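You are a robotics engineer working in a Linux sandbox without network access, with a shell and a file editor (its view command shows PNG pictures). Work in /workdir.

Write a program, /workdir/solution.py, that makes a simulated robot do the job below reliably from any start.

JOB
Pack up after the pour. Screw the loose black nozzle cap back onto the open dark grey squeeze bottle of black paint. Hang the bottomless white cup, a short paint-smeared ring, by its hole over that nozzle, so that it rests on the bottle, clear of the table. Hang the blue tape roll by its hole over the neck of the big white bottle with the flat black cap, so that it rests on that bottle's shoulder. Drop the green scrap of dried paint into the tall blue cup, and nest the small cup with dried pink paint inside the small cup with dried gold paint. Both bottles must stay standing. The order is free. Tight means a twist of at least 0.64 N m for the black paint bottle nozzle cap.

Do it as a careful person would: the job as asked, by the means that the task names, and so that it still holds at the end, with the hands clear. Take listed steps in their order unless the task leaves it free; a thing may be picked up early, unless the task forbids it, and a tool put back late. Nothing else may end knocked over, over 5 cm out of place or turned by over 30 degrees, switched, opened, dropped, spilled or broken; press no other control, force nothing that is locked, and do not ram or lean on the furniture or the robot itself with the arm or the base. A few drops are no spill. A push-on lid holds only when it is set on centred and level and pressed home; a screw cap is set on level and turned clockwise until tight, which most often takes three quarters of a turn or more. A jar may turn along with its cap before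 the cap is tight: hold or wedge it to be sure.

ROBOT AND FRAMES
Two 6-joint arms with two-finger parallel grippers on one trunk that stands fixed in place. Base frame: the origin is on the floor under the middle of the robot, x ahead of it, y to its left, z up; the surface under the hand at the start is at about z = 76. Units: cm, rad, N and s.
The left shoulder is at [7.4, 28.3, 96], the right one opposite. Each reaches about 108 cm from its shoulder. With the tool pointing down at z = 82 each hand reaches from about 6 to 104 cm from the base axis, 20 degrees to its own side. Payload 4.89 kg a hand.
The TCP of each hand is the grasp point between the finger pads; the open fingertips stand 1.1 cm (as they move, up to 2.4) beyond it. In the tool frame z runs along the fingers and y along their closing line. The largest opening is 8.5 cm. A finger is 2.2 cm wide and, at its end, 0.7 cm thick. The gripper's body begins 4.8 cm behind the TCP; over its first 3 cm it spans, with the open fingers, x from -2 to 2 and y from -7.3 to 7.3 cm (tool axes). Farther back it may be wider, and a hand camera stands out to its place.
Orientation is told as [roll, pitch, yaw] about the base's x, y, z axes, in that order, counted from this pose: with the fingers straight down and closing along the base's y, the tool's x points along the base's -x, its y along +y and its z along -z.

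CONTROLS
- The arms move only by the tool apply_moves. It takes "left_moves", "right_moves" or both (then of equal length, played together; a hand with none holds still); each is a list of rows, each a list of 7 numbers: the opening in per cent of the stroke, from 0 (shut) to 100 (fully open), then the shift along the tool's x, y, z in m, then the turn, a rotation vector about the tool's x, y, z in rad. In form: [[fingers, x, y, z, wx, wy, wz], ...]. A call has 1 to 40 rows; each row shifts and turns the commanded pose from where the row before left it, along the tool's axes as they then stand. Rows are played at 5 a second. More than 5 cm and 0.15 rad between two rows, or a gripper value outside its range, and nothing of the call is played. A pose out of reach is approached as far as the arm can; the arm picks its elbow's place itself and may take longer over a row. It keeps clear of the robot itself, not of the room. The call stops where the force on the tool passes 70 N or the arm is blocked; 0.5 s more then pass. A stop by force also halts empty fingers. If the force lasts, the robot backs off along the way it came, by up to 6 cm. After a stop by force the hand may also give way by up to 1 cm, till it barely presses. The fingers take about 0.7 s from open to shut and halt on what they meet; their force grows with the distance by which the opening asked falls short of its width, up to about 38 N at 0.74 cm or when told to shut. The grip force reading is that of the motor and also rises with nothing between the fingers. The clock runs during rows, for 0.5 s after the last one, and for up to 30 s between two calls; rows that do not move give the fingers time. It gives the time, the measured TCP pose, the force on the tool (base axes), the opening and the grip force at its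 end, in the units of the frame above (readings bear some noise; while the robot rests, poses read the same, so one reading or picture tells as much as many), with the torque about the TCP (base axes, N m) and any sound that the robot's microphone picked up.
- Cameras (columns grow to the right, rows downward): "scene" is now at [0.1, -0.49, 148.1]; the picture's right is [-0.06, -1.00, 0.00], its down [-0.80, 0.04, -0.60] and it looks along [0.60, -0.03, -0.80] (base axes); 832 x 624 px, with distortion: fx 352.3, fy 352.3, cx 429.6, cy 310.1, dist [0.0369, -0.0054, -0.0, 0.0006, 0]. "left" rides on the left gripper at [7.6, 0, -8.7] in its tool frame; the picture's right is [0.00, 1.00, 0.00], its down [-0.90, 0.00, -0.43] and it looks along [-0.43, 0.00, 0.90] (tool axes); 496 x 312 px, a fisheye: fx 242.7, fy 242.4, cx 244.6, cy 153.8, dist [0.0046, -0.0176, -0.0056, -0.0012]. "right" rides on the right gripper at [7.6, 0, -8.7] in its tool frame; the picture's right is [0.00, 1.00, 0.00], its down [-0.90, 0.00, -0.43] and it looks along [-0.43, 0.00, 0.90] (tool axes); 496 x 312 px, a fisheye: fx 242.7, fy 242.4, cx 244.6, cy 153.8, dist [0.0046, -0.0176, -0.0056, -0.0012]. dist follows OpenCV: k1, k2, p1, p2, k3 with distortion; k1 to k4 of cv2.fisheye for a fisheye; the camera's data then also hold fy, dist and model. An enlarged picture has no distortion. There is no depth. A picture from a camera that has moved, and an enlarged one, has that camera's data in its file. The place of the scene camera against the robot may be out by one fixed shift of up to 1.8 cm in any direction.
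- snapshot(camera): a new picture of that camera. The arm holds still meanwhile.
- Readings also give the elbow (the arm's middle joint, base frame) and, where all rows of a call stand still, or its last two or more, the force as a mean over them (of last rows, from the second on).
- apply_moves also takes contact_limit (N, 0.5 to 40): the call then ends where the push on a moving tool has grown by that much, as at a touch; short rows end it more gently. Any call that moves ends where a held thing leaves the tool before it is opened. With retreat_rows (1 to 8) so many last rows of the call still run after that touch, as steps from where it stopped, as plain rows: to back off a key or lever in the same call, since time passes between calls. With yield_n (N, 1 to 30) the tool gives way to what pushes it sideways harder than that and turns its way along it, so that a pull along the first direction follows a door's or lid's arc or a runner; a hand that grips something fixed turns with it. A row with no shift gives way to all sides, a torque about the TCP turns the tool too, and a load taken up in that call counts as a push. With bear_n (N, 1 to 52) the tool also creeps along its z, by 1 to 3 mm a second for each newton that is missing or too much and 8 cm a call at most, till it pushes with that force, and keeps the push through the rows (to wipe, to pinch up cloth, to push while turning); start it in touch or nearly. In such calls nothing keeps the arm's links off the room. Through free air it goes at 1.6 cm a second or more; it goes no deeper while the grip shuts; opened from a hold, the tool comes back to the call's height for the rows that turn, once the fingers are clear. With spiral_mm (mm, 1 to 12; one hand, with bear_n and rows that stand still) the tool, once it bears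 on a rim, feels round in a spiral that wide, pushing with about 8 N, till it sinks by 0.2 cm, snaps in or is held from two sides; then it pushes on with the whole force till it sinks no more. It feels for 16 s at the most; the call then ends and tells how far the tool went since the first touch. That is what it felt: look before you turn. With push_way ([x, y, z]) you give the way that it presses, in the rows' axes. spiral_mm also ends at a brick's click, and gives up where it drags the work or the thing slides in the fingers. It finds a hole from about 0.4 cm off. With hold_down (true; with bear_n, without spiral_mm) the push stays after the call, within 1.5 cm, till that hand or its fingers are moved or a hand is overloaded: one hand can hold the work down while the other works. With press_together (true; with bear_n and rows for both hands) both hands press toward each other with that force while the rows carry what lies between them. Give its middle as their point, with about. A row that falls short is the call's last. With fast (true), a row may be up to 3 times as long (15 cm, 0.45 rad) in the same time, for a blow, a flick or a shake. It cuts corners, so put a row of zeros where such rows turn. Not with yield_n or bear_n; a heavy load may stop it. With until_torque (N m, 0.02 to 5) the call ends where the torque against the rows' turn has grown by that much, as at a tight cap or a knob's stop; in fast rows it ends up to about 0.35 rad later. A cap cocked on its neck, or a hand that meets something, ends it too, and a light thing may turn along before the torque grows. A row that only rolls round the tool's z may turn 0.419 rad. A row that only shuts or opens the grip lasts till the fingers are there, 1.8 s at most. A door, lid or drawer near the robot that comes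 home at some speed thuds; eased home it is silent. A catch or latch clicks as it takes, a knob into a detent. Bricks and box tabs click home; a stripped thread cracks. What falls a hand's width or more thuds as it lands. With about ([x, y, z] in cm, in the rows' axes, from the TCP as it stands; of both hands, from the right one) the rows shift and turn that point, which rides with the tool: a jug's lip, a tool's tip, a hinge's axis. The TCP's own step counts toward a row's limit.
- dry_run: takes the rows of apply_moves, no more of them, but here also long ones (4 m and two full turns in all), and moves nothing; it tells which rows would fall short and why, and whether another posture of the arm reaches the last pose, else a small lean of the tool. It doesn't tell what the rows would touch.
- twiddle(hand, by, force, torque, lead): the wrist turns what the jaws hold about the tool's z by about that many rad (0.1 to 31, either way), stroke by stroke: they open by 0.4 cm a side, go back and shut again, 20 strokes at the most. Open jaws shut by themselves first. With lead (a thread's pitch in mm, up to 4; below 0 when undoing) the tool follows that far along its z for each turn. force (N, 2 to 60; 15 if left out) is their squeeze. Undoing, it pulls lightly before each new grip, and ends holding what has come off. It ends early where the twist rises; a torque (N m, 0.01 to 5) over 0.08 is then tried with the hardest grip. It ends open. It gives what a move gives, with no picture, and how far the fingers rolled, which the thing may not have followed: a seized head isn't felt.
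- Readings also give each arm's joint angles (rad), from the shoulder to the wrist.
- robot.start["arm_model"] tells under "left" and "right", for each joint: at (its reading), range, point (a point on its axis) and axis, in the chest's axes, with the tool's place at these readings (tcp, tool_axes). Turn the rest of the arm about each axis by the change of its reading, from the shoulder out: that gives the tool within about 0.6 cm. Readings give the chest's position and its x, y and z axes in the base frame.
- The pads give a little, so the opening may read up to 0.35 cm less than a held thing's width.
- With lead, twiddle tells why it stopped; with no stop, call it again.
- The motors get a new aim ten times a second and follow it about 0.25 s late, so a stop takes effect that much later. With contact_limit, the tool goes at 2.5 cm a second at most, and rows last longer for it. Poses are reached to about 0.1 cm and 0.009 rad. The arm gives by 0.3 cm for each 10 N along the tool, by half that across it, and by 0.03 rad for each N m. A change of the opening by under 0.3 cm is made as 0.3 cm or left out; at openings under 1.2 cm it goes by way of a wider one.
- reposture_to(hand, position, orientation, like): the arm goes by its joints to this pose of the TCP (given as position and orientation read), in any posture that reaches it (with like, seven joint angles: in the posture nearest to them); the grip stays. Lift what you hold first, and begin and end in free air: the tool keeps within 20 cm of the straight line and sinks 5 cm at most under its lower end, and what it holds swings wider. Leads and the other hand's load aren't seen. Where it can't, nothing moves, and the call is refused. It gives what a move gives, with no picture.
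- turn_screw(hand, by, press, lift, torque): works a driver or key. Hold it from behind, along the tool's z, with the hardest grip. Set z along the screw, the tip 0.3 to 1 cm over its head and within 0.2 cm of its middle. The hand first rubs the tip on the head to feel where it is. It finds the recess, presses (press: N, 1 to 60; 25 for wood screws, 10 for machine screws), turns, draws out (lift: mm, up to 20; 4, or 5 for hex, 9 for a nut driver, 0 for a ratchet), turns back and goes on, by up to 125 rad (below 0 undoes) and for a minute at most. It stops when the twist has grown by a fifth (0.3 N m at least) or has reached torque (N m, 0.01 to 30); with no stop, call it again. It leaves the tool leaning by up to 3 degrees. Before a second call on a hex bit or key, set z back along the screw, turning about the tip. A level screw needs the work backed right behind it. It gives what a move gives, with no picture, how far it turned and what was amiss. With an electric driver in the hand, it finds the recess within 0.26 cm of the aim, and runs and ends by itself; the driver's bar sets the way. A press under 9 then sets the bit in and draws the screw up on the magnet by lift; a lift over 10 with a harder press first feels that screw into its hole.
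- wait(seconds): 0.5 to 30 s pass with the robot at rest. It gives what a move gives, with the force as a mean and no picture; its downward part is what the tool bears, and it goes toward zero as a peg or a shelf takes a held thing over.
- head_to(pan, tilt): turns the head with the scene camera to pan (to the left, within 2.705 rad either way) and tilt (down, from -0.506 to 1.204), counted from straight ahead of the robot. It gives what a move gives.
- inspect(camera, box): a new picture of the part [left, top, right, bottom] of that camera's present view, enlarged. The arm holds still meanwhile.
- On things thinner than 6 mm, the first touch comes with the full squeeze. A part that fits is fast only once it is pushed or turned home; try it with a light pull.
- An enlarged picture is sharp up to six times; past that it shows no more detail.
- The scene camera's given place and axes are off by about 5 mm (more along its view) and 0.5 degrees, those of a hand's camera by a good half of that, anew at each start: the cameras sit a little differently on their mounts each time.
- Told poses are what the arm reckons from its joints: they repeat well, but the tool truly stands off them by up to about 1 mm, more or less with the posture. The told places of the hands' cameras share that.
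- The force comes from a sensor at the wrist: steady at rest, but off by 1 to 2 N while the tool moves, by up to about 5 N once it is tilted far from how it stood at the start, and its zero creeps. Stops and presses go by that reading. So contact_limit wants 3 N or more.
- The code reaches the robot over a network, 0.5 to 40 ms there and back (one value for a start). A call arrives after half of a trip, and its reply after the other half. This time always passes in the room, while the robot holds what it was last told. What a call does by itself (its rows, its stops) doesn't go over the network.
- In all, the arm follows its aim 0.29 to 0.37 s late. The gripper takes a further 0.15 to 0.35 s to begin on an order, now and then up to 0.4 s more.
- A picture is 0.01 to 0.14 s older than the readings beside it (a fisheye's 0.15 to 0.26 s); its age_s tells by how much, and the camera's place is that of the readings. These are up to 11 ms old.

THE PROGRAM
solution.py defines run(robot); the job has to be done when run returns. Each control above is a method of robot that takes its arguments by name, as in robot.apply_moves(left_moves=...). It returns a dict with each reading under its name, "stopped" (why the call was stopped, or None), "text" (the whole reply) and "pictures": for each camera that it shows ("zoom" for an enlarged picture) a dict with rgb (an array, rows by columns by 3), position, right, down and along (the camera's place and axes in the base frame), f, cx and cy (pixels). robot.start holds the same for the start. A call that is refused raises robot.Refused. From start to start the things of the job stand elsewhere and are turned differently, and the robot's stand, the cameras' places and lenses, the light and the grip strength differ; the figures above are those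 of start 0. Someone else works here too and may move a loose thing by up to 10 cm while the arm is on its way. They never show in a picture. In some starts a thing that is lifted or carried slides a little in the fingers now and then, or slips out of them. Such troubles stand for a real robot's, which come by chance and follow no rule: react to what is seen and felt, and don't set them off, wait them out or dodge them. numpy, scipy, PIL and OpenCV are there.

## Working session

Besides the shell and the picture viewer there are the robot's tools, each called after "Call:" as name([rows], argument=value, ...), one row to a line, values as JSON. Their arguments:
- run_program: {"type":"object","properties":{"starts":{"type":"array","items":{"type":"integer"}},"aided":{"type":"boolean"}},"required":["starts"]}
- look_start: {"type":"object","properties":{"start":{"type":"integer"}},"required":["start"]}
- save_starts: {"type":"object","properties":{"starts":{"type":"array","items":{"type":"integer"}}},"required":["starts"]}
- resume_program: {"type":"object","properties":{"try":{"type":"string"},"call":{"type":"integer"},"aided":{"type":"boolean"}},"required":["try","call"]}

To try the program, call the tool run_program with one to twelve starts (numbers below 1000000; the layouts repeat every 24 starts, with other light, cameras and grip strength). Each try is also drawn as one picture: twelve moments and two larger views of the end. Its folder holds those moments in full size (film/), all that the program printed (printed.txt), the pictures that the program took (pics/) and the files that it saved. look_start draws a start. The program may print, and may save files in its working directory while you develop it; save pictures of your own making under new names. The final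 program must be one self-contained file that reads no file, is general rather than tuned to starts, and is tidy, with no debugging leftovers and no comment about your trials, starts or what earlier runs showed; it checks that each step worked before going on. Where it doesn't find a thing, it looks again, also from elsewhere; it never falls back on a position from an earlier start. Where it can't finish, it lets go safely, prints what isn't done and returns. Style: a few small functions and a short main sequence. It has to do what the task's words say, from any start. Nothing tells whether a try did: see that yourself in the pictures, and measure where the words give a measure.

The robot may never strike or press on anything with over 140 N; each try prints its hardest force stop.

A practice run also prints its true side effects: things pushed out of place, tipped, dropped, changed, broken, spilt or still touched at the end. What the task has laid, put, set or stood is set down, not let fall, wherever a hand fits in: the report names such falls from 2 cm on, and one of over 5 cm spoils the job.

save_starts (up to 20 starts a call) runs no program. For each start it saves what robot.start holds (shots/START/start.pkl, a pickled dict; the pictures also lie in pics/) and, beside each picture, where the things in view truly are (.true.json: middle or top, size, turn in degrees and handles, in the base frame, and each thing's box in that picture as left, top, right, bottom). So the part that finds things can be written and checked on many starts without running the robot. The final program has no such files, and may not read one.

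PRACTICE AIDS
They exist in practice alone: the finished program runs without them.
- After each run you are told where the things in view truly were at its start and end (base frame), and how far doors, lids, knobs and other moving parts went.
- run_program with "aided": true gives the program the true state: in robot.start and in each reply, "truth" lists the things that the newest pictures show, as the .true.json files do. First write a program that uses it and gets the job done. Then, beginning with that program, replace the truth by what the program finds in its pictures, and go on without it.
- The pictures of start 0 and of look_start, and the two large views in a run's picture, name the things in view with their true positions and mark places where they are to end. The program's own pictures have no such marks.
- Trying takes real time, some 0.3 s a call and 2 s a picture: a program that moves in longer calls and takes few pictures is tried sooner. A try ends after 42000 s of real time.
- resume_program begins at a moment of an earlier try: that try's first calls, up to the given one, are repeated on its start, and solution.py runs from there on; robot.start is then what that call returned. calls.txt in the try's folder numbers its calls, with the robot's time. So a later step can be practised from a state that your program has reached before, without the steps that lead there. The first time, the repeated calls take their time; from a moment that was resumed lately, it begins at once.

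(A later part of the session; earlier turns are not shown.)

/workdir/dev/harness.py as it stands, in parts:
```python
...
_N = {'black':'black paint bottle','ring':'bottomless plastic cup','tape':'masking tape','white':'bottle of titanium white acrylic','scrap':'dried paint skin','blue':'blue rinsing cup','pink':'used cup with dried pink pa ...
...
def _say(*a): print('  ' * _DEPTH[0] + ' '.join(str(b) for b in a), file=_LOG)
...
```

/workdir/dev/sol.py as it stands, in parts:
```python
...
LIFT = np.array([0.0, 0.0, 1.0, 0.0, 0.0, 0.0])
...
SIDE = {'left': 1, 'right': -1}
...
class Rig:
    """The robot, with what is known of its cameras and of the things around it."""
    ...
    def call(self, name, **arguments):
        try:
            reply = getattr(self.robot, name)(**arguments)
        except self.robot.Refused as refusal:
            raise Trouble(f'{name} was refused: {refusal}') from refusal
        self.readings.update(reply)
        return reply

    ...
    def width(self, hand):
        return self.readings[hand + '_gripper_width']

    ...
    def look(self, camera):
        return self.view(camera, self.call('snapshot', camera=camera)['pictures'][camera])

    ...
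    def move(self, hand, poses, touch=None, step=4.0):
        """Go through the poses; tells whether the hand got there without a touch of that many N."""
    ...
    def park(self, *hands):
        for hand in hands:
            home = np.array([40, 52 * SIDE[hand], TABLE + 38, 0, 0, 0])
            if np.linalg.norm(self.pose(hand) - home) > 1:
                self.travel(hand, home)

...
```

View /workdir/pics/a.png

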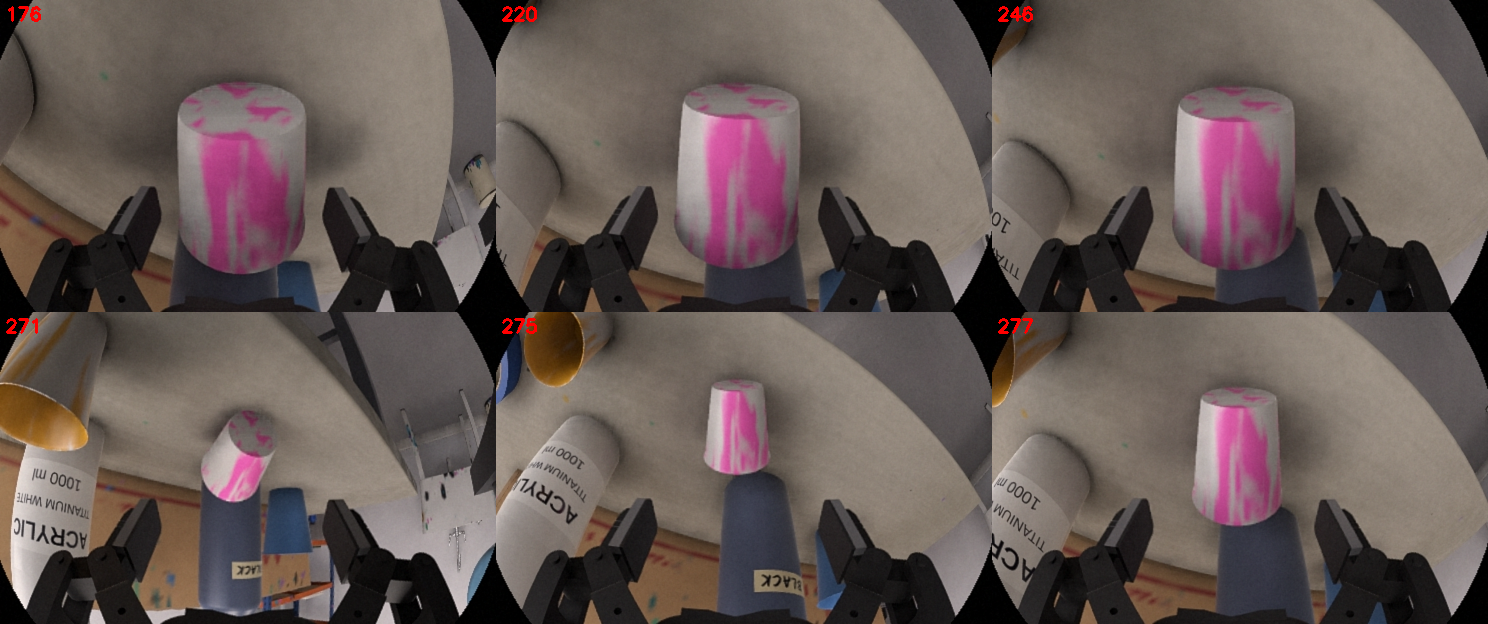

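```bash
cd /workdir && cat > dev/x_crack.py <<'E'

def run(robot):
    rig = Rig(robot); rig.call('head_to', pan=0, tilt=0.9); rig.park(*SIDE); rig.look('scene')
    def grip(hand, w):
        rig.opening[hand] = w
        r = rig.call('apply_moves', **{hand + '_moves': [[w / 8.5 * 100] + [0] * 6] * 2})
        return f"asked {w:.2f} w {rig.width(hand)} g {r[hand + '_gripper_force']}" + (' CRACK' if 'crack' in r['text'] else '')
    def at(kind): return np.array(_T[_N[kind]]['centre'])
    for kind, hand, dz, aside, roll, wide, tight in (('black', 'left', 11.2, 0, 0, 7.2, 0), ('white', 'right', 13.4, 0, 0, 6, 0), ('blue', 'left', 6.1, 4.25, 0.12, 3, 0)):
        pose = np.r_[at(kind) + [0, -aside, dz], roll, 0, 0]
        rig.opening[hand] = wide
        rig.move(hand, [pose * [1, 1, 0, 1, 1, 1] + 112 * LIFT, pose + 4 * LIFT]); rig.look(hand)
        rig.move(hand, [pose], 4, 0.5); rig.look(hand)
        _say('RES', kind, grip(hand, tight))
        rig.move(hand, [pose + 3 * LIFT], step=2); r = rig.call('wait', seconds=1); _say('RES weight', r[hand + '_wrist_force'])
        rig.move(hand, [pose + [-3, 0, 12, 0, 0, 0], pose + [0, 0, 3, 0, 0, 0]]); rig.look(hand); _say('RES', _T[_N[kind]])
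        rig.move(hand, [pose], 3, 0.4); grip(hand, wide); rig.move(hand, [pose + 8 * LIFT, pose * [1, 1, 0, 0, 0, 0] + 114 * LIFT]); rig.park(hand); rig.look('scene'); _say('RES', _T[_N[kind]])
    for kind, hand in (('pink', 'left'), ('gold', 'right')):
        pose = np.r_[at(kind) + [0, 0, 3.35], 0, 0, 0.5 * SIDE[hand] * -1]
        rig.opening[hand] = 8.5
        rig.move(hand, [pose * [1, 1, 0, 1, 1, 1] + 112 * LIFT, pose + 4 * LIFT]); rig.move(hand, [pose], 4, 0.5)
        for w in (6.0, 5.9, 5.8, 5.7, 5.6, 5.6, 5.6, 5.5, 5.4, 5.3, 5.2, 5.0, 4.7, 4.0):
            s = grip(hand, w); _say('RES', kind, s); grip(hand, 8.5)
            if 'CRACK' in s: break
        rig.move(hand, [pose * [1, 1, 0, 0, 0, 0] + 114 * LIFT]); rig.park(hand)
E
cat dev/sol.py dev/harness.py dev/x_crack.py > solution.py
```

```text
(no output)
```

Call:
run_program(starts=[33,27], aided=true)

```text
start 33: the program ran to its end; ended at 164 s after 90 calls; force stops 0; side effects: used pink broken; used gold broken; picture: runs/025_start33/film.png
truly, at the start (base frame, cm): black paint bottle middle [50.0, 10.0, 86.4], turned -90.0 degrees; bottomless plastic cup middle [95.0, 10.0, 86.8], turned -90.0 degrees; masking tape middle [45.0, -27.0, 77.2], turned -90.0 degrees; bottle of titanium white acrylic middle [52.0, -10.0, 88.4], turned -90.0 degrees; dried paint skin middle [38.9, 21.9, 76.6], turned 0.0 degrees; blue rinsing cup middle [52.0, 25.0, 81.5], turned -90.0 degrees; used cup with dried pink paint middle [39.0, 2.0, 79.0], turned -90.0 degrees; used cup with dried gold paint middle [39.0, -12.0, 79.0], turned -90.0 degrees; titanium white acrylic cap middle [52.0, -10.0, 100.3], turned -90.0 degrees; black paint bottle nozzle cap middle [49.0,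 38.0, 78.3], turned -90.0 degrees
truly, at the end (base frame, cm): black paint bottle middle [50.1, 10.1, 86.4], turned -90.0 degrees; bottomless plastic cup middle [95.0, 10.0, 86.8], turned -90.0 degrees; masking tape middle [45.0, -27.0, 77.2], turned -90.0 degrees; bottle of titanium white acrylic middle [52.0, -9.9, 88.4], turned -90.0 degrees; dried paint skin middle [38.9, 21.9, 76.6], turned 0.0 degrees; blue rinsing cup middle [52.0, 24.9, 81.5], turned -89.0 degrees; used cup with dried pink paint middle [39.0, 2.0, 79.0], turned -90.0 degrees; used cup with dried gold paint middle [39.0, -12.0, 79.0], turned -90.0 degrees; black paint bottle nozzle cap middle [49.0, 38.0, 78.3], turned -90.0 degrees

start 27: the program ran to its end; ended at 177 s after 106 calls; force stops 0; side effects: used pink broken; used gold broken; picture: runs/025_start27/film.png
truly, at the start (base frame, cm): black paint bottle middle [40.0, 15.0, 86.4], turned -90.0 degrees; bottomless plastic cup middle [85.0, 15.0, 86.8], turned -90.0 degrees; masking tape middle [35.0, -22.0, 77.2], turned -90.0 degrees; bottle of titanium white acrylic middle [42.0, -5.0, 88.4], turned -90.0 degrees; dried paint skin middle [28.9, 26.9, 76.6], turned 0.0 degrees; blue rinsing cup middle [42.0, 30.0, 81.5], turned -90.0 degrees; used cup with dried pink paint middle [29.0, 7.0, 79.0], turned -90.0 degrees; used cup with dried gold paint middle [29.0, -7.0, 79.0], turned -90.0 degrees; titanium white acrylic cap middle [42.0, -5.0, 100.3], turned -90.0 degrees
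truly, at the end (base frame, cm): black paint bottle middle [40.0, 15.0, 86.4], turned -90.0 degrees; bottomless plastic cup middle [85.0, 15.0, 86.8], turned -90.0 degrees; masking tape middle [35.0, -22.0, 77.2], turned -90.0 degrees; bottle of titanium white acrylic middle [42.0, -5.0, 88.4], turned -90.0 degrees; dried paint skin middle [28.9, 26.9, 76.6], turned 0.0 degrees; blue rinsing cup middle [42.1, 30.0, 81.5], turned -90.0 degrees; used cup with dried pink paint middle [29.0, 7.0, 79.0], turned -90.0 degrees; used cup with dried gold paint middle [29.0, -6.9, 79.0], turned -90.0 degrees; black paint bottle nozzle cap middle [39.0, 43.0, 78.3], turned -90.0 degrees; white mixing cup middle [60.0, -51.0, 80.8], turned -90.0 degrees; wooden stir stick middle [58.0, -62.0, 76.1], turned -8.0 degrees; wooden stir stick middle [59.0, -66.0, 76.1], turned 5.0 degrees
```

```bash
cd /workdir && grep -h RES runs/025_start*/log.txt | sed -e "s/'size.*'yaw'/yaw/; s/'foot_top.*//; s/{'name': '[a-z ]*', //" | cut -c5-110 | paste -sd'|' | fold -w 2000
```

```text
black asked 0.00 w 4.48 g 35.1|weight [-0.2, -0.5, -3.8]|'centre': [39.9, 15.0, 89.4], yaw: -90.0, 'tilt': 0, |'centre': [40.0, 15.0, 86.4], yaw: -90.0, 'tilt': 0, |white asked 0.00 w 3.36 g 34.2|weight [0.4, -0.2, -11.7]|'centre': [41.9, -5.0, 91.4], yaw: -90.0, 'tilt': 0, |'centre': [42.0, -5.0, 88.4], yaw: -90.0, 'tilt': 0, |blue asked 0.00 w 0.56 g 33.1|weight [0.3, -1.3, -0.5]|'centre': [42.0, 30.0, 84.5], yaw: -90.0, 'tilt': 0, |'centre': [42.1, 30.0, 81.5], yaw: -90.0, 'tilt': 0, |pink asked 6.00 w 6.12 g 2.5|pink asked 5.90 w 6.08 g 4.7|pink asked 5.80 w 6.04 g 5.0|pink asked 5.70 w 6.0 g 6.6|pink asked 5.60 w 5.96 g 8.5|pink asked 5.60 w 5.96 g 8.0|pink asked 5.60 w 5.96 g 7.8|pink asked 5.50 w 5.92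 g 9.8|pink asked 5.40 w 5.88 g 12.0|pink asked 5.30 w 5.8 g 12.7|pink asked 5.20 w 5.68 g 13.6|pink asked 5.00 w 5.52 g 14.4|pink asked 4.70 w 5.28 g 15.8 CRACK|gold asked 6.00 w 6.12 g 2.6|gold asked 5.90 w 6.08 g 4.8|gold asked 5.80 w 6.04 g 5.5|gold asked 5.70 w 6.0 g 6.6|gold asked 5.60 w 5.96 g 8.6|gold asked 5.60 w 5.96 g 8.5|gold asked 5.60 w 5.96 g 8.4|gold asked 5.50 w 5.92 g 10.8|gold asked 5.40 w 5.88 g 12.0|gold asked 5.30 w 5.8 g 12.6|gold asked 5.20 w 5.68 g 13.5|gold asked 5.00 w 5.52 g 14.9|gold asked 4.70 w 5.32 g 16.3 CRACK|black asked 0.00 w 4.49 g 36.6|weight [0.0, 0.4, -3.9]|'centre': [50.0, 10.0, 88.7], yaw: -90.0, 'tilt': 0, |'centre': [50.1, 10.1, 86.4], yaw: -90.0, 'tilt': 0, |white asked 0.00 w 3.35 g 36.6|weight [-0.2, 0.5, -11.9]|'centre': [52.1, -10.0, 91.4], yaw: -90.0, 'tilt': 0, |'centre': [52.0, -9.9, 88.4], yaw: -90.0, 'tilt': 0, |blue asked 0.00 w 0.56 g 34.7|weight [0.3, -0.2, -0.4]|'centre': [52.0, 25.0, 84.5], yaw: -89.0, 'tilt': 0, |'centre': [52.0, 24.9, 81.5], yaw: -89.0, 'tilt': 0, |pink asked 6.00 w 6.12 g 2.5|pink asked 5.90 w 6.08 g 4.9|pink asked 5.80 w 6.04 g 5.4|pink asked 5.70 w 5.95 g 7.9|pink asked 5.60 w 5.92 g 10.5|pink asked 5.60 w 5.84 g 10.2|pink asked 5.60 w 5.88 g 8.0|pink asked 5.50 w 5.8 g 12.7|pink ask
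ed 5.40 w 5.68 g 10.5|pink asked 5.30 w 5.64 g 14.3|pink asked 5.20 w 5.56 g 14.9|pink asked 5.00 w 5.36 g 14.7 CRACK|gold asked 6.00 w 6.08 g 0.0|gold asked 5.90 w 5.95 g 0.7|gold asked 5.80 w 5.84 g 4.1|gold asked 5.70 w 5.8 g 4.5|gold asked 5.60 w 5.8 g 5.8|gold asked 5.60 w 5.64 g 0.1 CRACK
```

```bash
cd /workdir; tail -n 36 runs/025_start33/log.txt | grep -v RES | cut -c1-230; tail -n 46 runs/025_start27/log.txt | grep -v RES | head -12 | cut -c1-150; tail -n 22 runs/025_start33/calls.txt | cut -c1-160 | head -8
```

```text
#65 grip left [38.99 1.97 82.42 0.00 0.00 -0.50] w 5.68 10.5 F [-0.1, 0.7, 2.8] 
#66 grip left [39.01 1.97 82.30 0.00 0.00 -0.50] w 8.52 0.0 F [0.3, -0.4, 0.4] 
#67 grip left [39.00 1.96 82.43 0.00 0.00 -0.50] w 5.64 14.3 F [0.4, -0.7, 2.5] 
#68 grip left [39.00 1.96 82.42 0.00 0.00 -0.50] w 8.52 0.0 F [0.2, -0.2, -0.1] 
#69 grip left [39.00 1.96 82.50 0.00 0.00 -0.50] w 5.56 14.9 F [0.2, 0.3, 3.8] 
#70 grip left [39.00 1.93 82.43 0.00 0.00 -0.50] w 8.52 0.0 F [-0.1, -0.2, 0.4] 
#71 grip left [39.00 1.94 82.56 0.00 0.00 -0.50] w 5.36 14.7 F [0.2, 0.0, 2.7]  heard: crack
#72 grip left [39.00 1.94 82.43 0.00 0.00 -0.50] w 8.52 0.1 F [-0.1, 0.0, 0.3] 
#73 move left [38.99 2.08 113.93 -0.01 0.00 -0.00] w 8.52 0.1 F [0.0, -0.4, -0.6] 
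#74 move left [39.99 52.05 114.21 0.00 0.00 0.00] w 8.52 0.0 F [0.1, -0.2, -0.7] 
#75 move right [39.05 -12.00 86.45 0.00 0.00 0.50] w 8.52 0.0 F [-0.1, 0.5, 0.4] 
#76 move right [39.03 -11.99 82.32 0.00 -0.01 0.50] w 8.52 0.1 F [0.1, 0.3, 0.7] 
#77 grip right [39.03 -11.99 82.26 0.00 -0.01 0.50] w 6.08 0.0 F [-0.2, 0.1, 0.4] stopped in row 2 (right hand): the held thing left the tool; stopped in row 2 (right hand): the held thing left the tool; the commanded pose is now 
#78 grip right [39.03 -11.99 82.26 0.00 -0.01 0.50] w 8.52 0.0 F [-0.3, 0.2, 0.5] 
#79 grip right [39.03 -11.99 82.27 0.00 -0.01 0.50] w 5.95 0.7 F [-0.4, 0.2, 0.6] 
#80 grip right [39.03 -11.99 82.27 0.00 -0.01 0.50] w 8.52 0.0 F [-0.6, 0.3, 0.5] 
#81 grip right [39.03 -12.00 82.31 0.00 -0.01 0.50] w 5.84 4.1 F [-0.4, 0.0, 1.8] 
#82 grip right [39.02 -12.00 82.28 0.00 -0.01 0.50] w 8.52 0.1 F [-0.6, 0.4, 0.4] 
#83 grip right [39.03 -12.01 82.33 0.00 -0.01 0.50] w 5.8 4.5 F [-0.6, 0.7, 1.7] 
#84 grip right [39.03 -12.01 82.23 0.00 -0.01 0.50] w 8.52 0.2 F [-0.2, 0.1, 0.3] 
#85 grip right [39.02 -12.01 82.29 0.00 -0.01 0.50] w 5.8 5.8 F [-0.3, -0.1, 1.0] stopped in row 2 (right hand): the held thing left the tool; stopped in row 2 (right hand): the held thing left the tool; the commanded pose is now 
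#86 grip right [39.02 -12.01 82.29 0.00 -0.01 0.50] w 8.52 0.0 F [-0.1, 0.0, 0.1] 
#87 grip right [39.02 -12.01 82.30 0.00 -0.01 0.50] w 5.64 0.1 F [0.1, 0.3, 0.1] stopped in row 2 (right hand): the held thing left the tool; heard: crack stopped in row 2 (right hand): the held thing left the tool; the commanded 
#88 grip right [39.02 -12.01 82.29 0.00 -0.01 0.50] w 8.52 0.0 F [-0.1, 0.4, 0.1] 
#89 move right [38.94 -12.03 114.00 0.00 0.00 0.00] w 8.52 0.1 F [0.2, 0.1, -0.3] 
#90 move right [39.95 -51.97 113.99 0.00 -0.00 -0.00] w 8.52 0.0 F [0.0, 0.5, 0.7] 
#74 grip left [29.10 6.96 82.34 -0.01 0.00 -0.50] w 8.52 0.1 F [0.9, -1.1, -0.1] 
#75 move left [28.85 7.01 113.96 0.00 -0.00 -0.00] w 8.52 0.0 F [0.4, -0.7, -0.2] 
#76 move left [39.96 51.96 114.01 0.00 -0.00 -0.00] w 8.52 0.1 F [0.2, -0.4, -0.2] 
#77 move right [28.92 -7.05 86.40 -0.00 0.00 0.50] w 8.52 0.1 F [0.1, -0.5, 0.8] 
#78 move right [29.03 -7.00 82.33 -0.00 -0.00 0.50] w 8.52 0.0 F [0.5, -0.3, 0.6] 
#79 grip right [29.03 -7.00 82.37 -0.00 -0.00 0.50] w 6.12 2.6 F [0.6, -0.4, 1.5] 
#80 grip right [29.04 -7.03 82.28 -0.00 -0.00 0.50] w 8.52 0.1 F [0.5, -0.3, 0.9] 
#81 grip right [29.03 -7.02 82.32 -0.00 -0.00 0.50] w 6.08 4.8 F [0.6, -0.3, 2.3] 
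#82 grip right [29.03 -7.02 82.32 -0.00 -0.00 0.50] w 8.52 0.1 F [0.7, -0.4, 0.7] 
#83 grip right [29.04 -7.03 82.36 -0.00 -0.00 0.50] w 6.04 5.5 F [0.4, -0.3, 2.6] 
#84 grip right [29.04 -7.01 82.27 -0.00 -0.00 0.50] w 8.52 0.0 F [0.7, -0.6, 0.8] 
#85 grip right [29.02 -7.01 82.35 -0.00 -0.00 0.50] w 6.0 6.6 F [0.6, -0.4, 3.1] 
69 118.5 s apply_moves
70 120.2 s apply_moves
71 122.6 s apply_moves
72 124.3 s apply_moves
73 126.6 s apply_moves
74 130.3 s apply_moves
75 134.6 s apply_moves
76 137.1 s apply_moves
```

```bash
cd /workdir && cat > dev/x_crack.py <<'E'

def run(robot):
    rig = Rig(robot); rig.call('head_to', pan=0, tilt=0.9); rig.park(*SIDE); rig.look('scene')
    def grip(hand, w):
        rig.opening[hand] = w
        r = rig.call('apply_moves', **{hand + '_moves': [[w / 8.5 * 100] + [0] * 6] * 2})
        return f"{rig.width(hand)}/{r[hand + '_gripper_force']}" + ('L' if r['stopped'] else '') + (' CRACK' if 'crack' in r['text'] else '')
    def at(kind): return np.array(_T[_N[kind]]['centre'])
    for kind, hand, yaw in (('gold', 'right', 0.5), ('pink', 'right', 0.46)):
        pose = np.r_[at(kind) + [0, 0, 3.35], 0, 0, yaw]
        rig.opening[hand] = 8.5
        rig.move(hand, [pose * [1, 1, 0, 1, 1, 1] + 112 * LIFT, pose + 4 * LIFT]); rig.move(hand, [pose], 4, 0.5)
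        for steps in ((6.6, 5.8), (5.8,), (6.6, 5.6), (5.6,)):
            out = []
            for i in range(6):
                for w in steps: s = grip(hand, w)
                out.append(s); grip(hand, 8.5)
            _say('RES', kind, steps, *out)
        rig.move(hand, [pose * [1, 1, 0, 0, 0, 0] + 114 * LIFT]); rig.park(hand)
E
cat dev/sol.py dev/harness.py dev/x_crack.py > solution.py
```

```text
(no output)
```

Call:
run_program(starts=[33,46], aided=true)

```text
start 33: the program ran to its end; ended at 226 s after 132 calls; force stops 0; side effects: used pink broken; used gold broken; picture: runs/026_start33/film.png
truly, at the start (base frame, cm): black paint bottle middle [50.0, 10.0, 86.4], turned -90.0 degrees; bottomless plastic cup middle [95.0, 10.0, 86.8], turned -90.0 degrees; masking tape middle [45.0, -27.0, 77.2], turned -90.0 degrees; bottle of titanium white acrylic middle [52.0, -10.0, 88.4], turned -90.0 degrees; dried paint skin middle [38.9, 21.9, 76.6], turned 0.0 degrees; blue rinsing cup middle [52.0, 25.0, 81.5], turned -90.0 degrees; used cup with dried pink paint middle [39.0, 2.0, 79.0], turned -90.0 degrees; used cup with dried gold paint middle [39.0, -12.0, 79.0], turned -90.0 degrees; titanium white acrylic cap middle [52.0, -10.0, 100.3], turned -90.0 degrees; black paint bottle nozzle cap middle [49.0, 38.0, 78.3], turned -90.0 degrees
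truly, at the end (base frame, cm): black paint bottle middle [50.0, 10.0, 86.4], turned -90.0 degrees; bottomless plastic cup middle [95.0, 10.0, 86.8], turned -90.0 degrees; masking tape middle [45.0, -27.0, 77.2], turned -90.0 degrees; bottle of titanium white acrylic middle [52.0, -10.0, 88.4], turned -90.0 degrees; dried paint skin middle [38.9, 21.9, 76.6], turned 0.0 degrees; blue rinsing cup middle [52.0, 25.0, 81.5], turned -90.0 degrees; used cup with dried pink paint middle [39.0, 2.0, 79.0], turned -90.0 degrees; used cup with dried gold paint middle [39.0, -12.0, 79.0], turned -90.0 degrees; black paint bottle nozzle cap middle [49.0, 38.0, 78.3], turned -90.0 degrees

start 46: the program ran to its end; ended at 227 s after 132 calls; force stops 0; side effects: used pink broken; picture: runs/026_start46/film.png
truly, at the start (base frame, cm): black paint bottle middle [45.0, 0.0, 86.4], turned -90.0 degrees; bottomless plastic cup middle [90.0, 0.0, 86.8], turned -90.0 degrees; masking tape middle [40.0, -37.0, 77.2], turned -90.0 degrees; bottle of titanium white acrylic middle [47.0, -20.0, 88.4], turned -90.0 degrees; dried paint skin middle [33.9, 11.9, 76.6], turned 0.0 degrees; blue rinsing cup middle [47.0, 15.0, 81.5], turned -90.0 degrees; used cup with dried pink paint middle [34.0, -8.0, 79.0], turned -90.0 degrees; used cup with dried gold paint middle [34.0, -22.0, 79.0], turned -90.0 degrees; titanium white acrylic cap middle [47.0, -20.0, 100.3], turned -90.0 degrees
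truly, at the end (base frame, cm): black paint bottle middle [45.0, 0.0, 86.4], turned -90.0 degrees; bottomless plastic cup middle [90.0, 0.0, 86.8], turned -90.0 degrees; masking tape middle [40.0, -37.0, 77.2], turned -90.0 degrees; bottle of titanium white acrylic middle [47.0, -20.0, 88.4], turned -90.0 degrees; dried paint skin middle [33.9, 11.9, 76.6], turned 0.0 degrees; blue rinsing cup middle [47.0, 15.0, 81.5], turned -90.0 degrees; used cup with dried pink paint middle [34.0, -8.0, 79.0], turned -90.0 degrees; used cup with dried gold paint middle [33.9, -22.1, 79.0], turned -91.0 degrees; titanium white acrylic cap middle [47.0, -20.0, 100.3], turned -90.0 degrees; black paint bottle nozzle cap middle [44.0, 28.0, 78.3], turned -90.0 degrees; white mixing cup middle [65.0, -66.0, 80.8], turned -90.0 degrees
```

```bash
cd /workdir && grep -h RES runs/026_start*/log.txt
```

```text
RES gold (6.6, 5.8) 5.95/2.5L 6.01/4.8 6.01/7.6L 6.8/0.1L 5.88/1.4 5.84/0.0L CRACK
RES gold (5.8,) 5.84/0.0 5.84/0.1 5.84/0.0 5.84/0.0 5.84/0.0 5.84/0.0
RES gold (6.6, 5.6) 5.84/1.4L 5.68/0.0 5.68/0.8 5.68/0.9 5.68/0.9 5.68/0.7
RES gold (5.6,) 5.68/0.7 5.68/0.2 5.68/0.2 5.68/0.9 5.68/1.0 5.68/0.9
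RES pink (6.6, 5.8) 5.84/0.0L CRACK 5.84/0.0 5.84/0.0 5.84/0.1 5.84/0.0 5.84/0.1
RES pink (5.8,) 5.84/0.1 5.84/0.1 5.84/0.1 5.84/0.1 5.84/0.0 5.84/0.0
RES pink (6.6, 5.6) 5.64/0.1L 5.64/0.1 5.64/0.1 5.64/0.0 5.64/0.1 5.64/0.1
RES pink (5.6,) 5.64/0.1 5.64/0.1 5.64/0.0 5.64/0.1 5.64/0.1 5.64/0.0
RES gold (6.6, 5.8) 6.04/5.9 6.0/7.6 6.04/6.2 6.0/6.5 6.04/6.4 6.0/6.9
RES gold (5.8,) 6.8/1.8 6.0/4.1 5.92/5.5 5.96/6.0 5.96/5.1 5.96/4.6
RES gold (6.6, 5.6) 5.84/9.1 5.88/9.6 5.84/9.0 5.84/8.7 5.84/9.4 5.88/9.5
RES gold (5.6,) 5.88/9.6 5.88/9.6 5.84/9.4 5.84/9.1 5.88/9.7 5.84/9.7
RES pink (6.6, 5.8) 5.84/0.1L 5.88/1.0 5.88/0.6 5.88/1.0 5.88/0.8 5.88/0.4
RES pink (5.8,) 5.88/0.9 5.88/0.4 5.88/1.3 5.88/0.7 5.88/1.1 5.88/0.8
RES pink (6.6, 5.6) 5.68/3.5L CRACK 5.64/0.1L 5.64/0.2 5.64/0.1 5.64/0.4 5.64/0.7
RES pink (5.6,) 5.68/0.3 5.68/0.2 5.68/0.6 5.68/0.3 5.64/0.7 5.64/0.6
```

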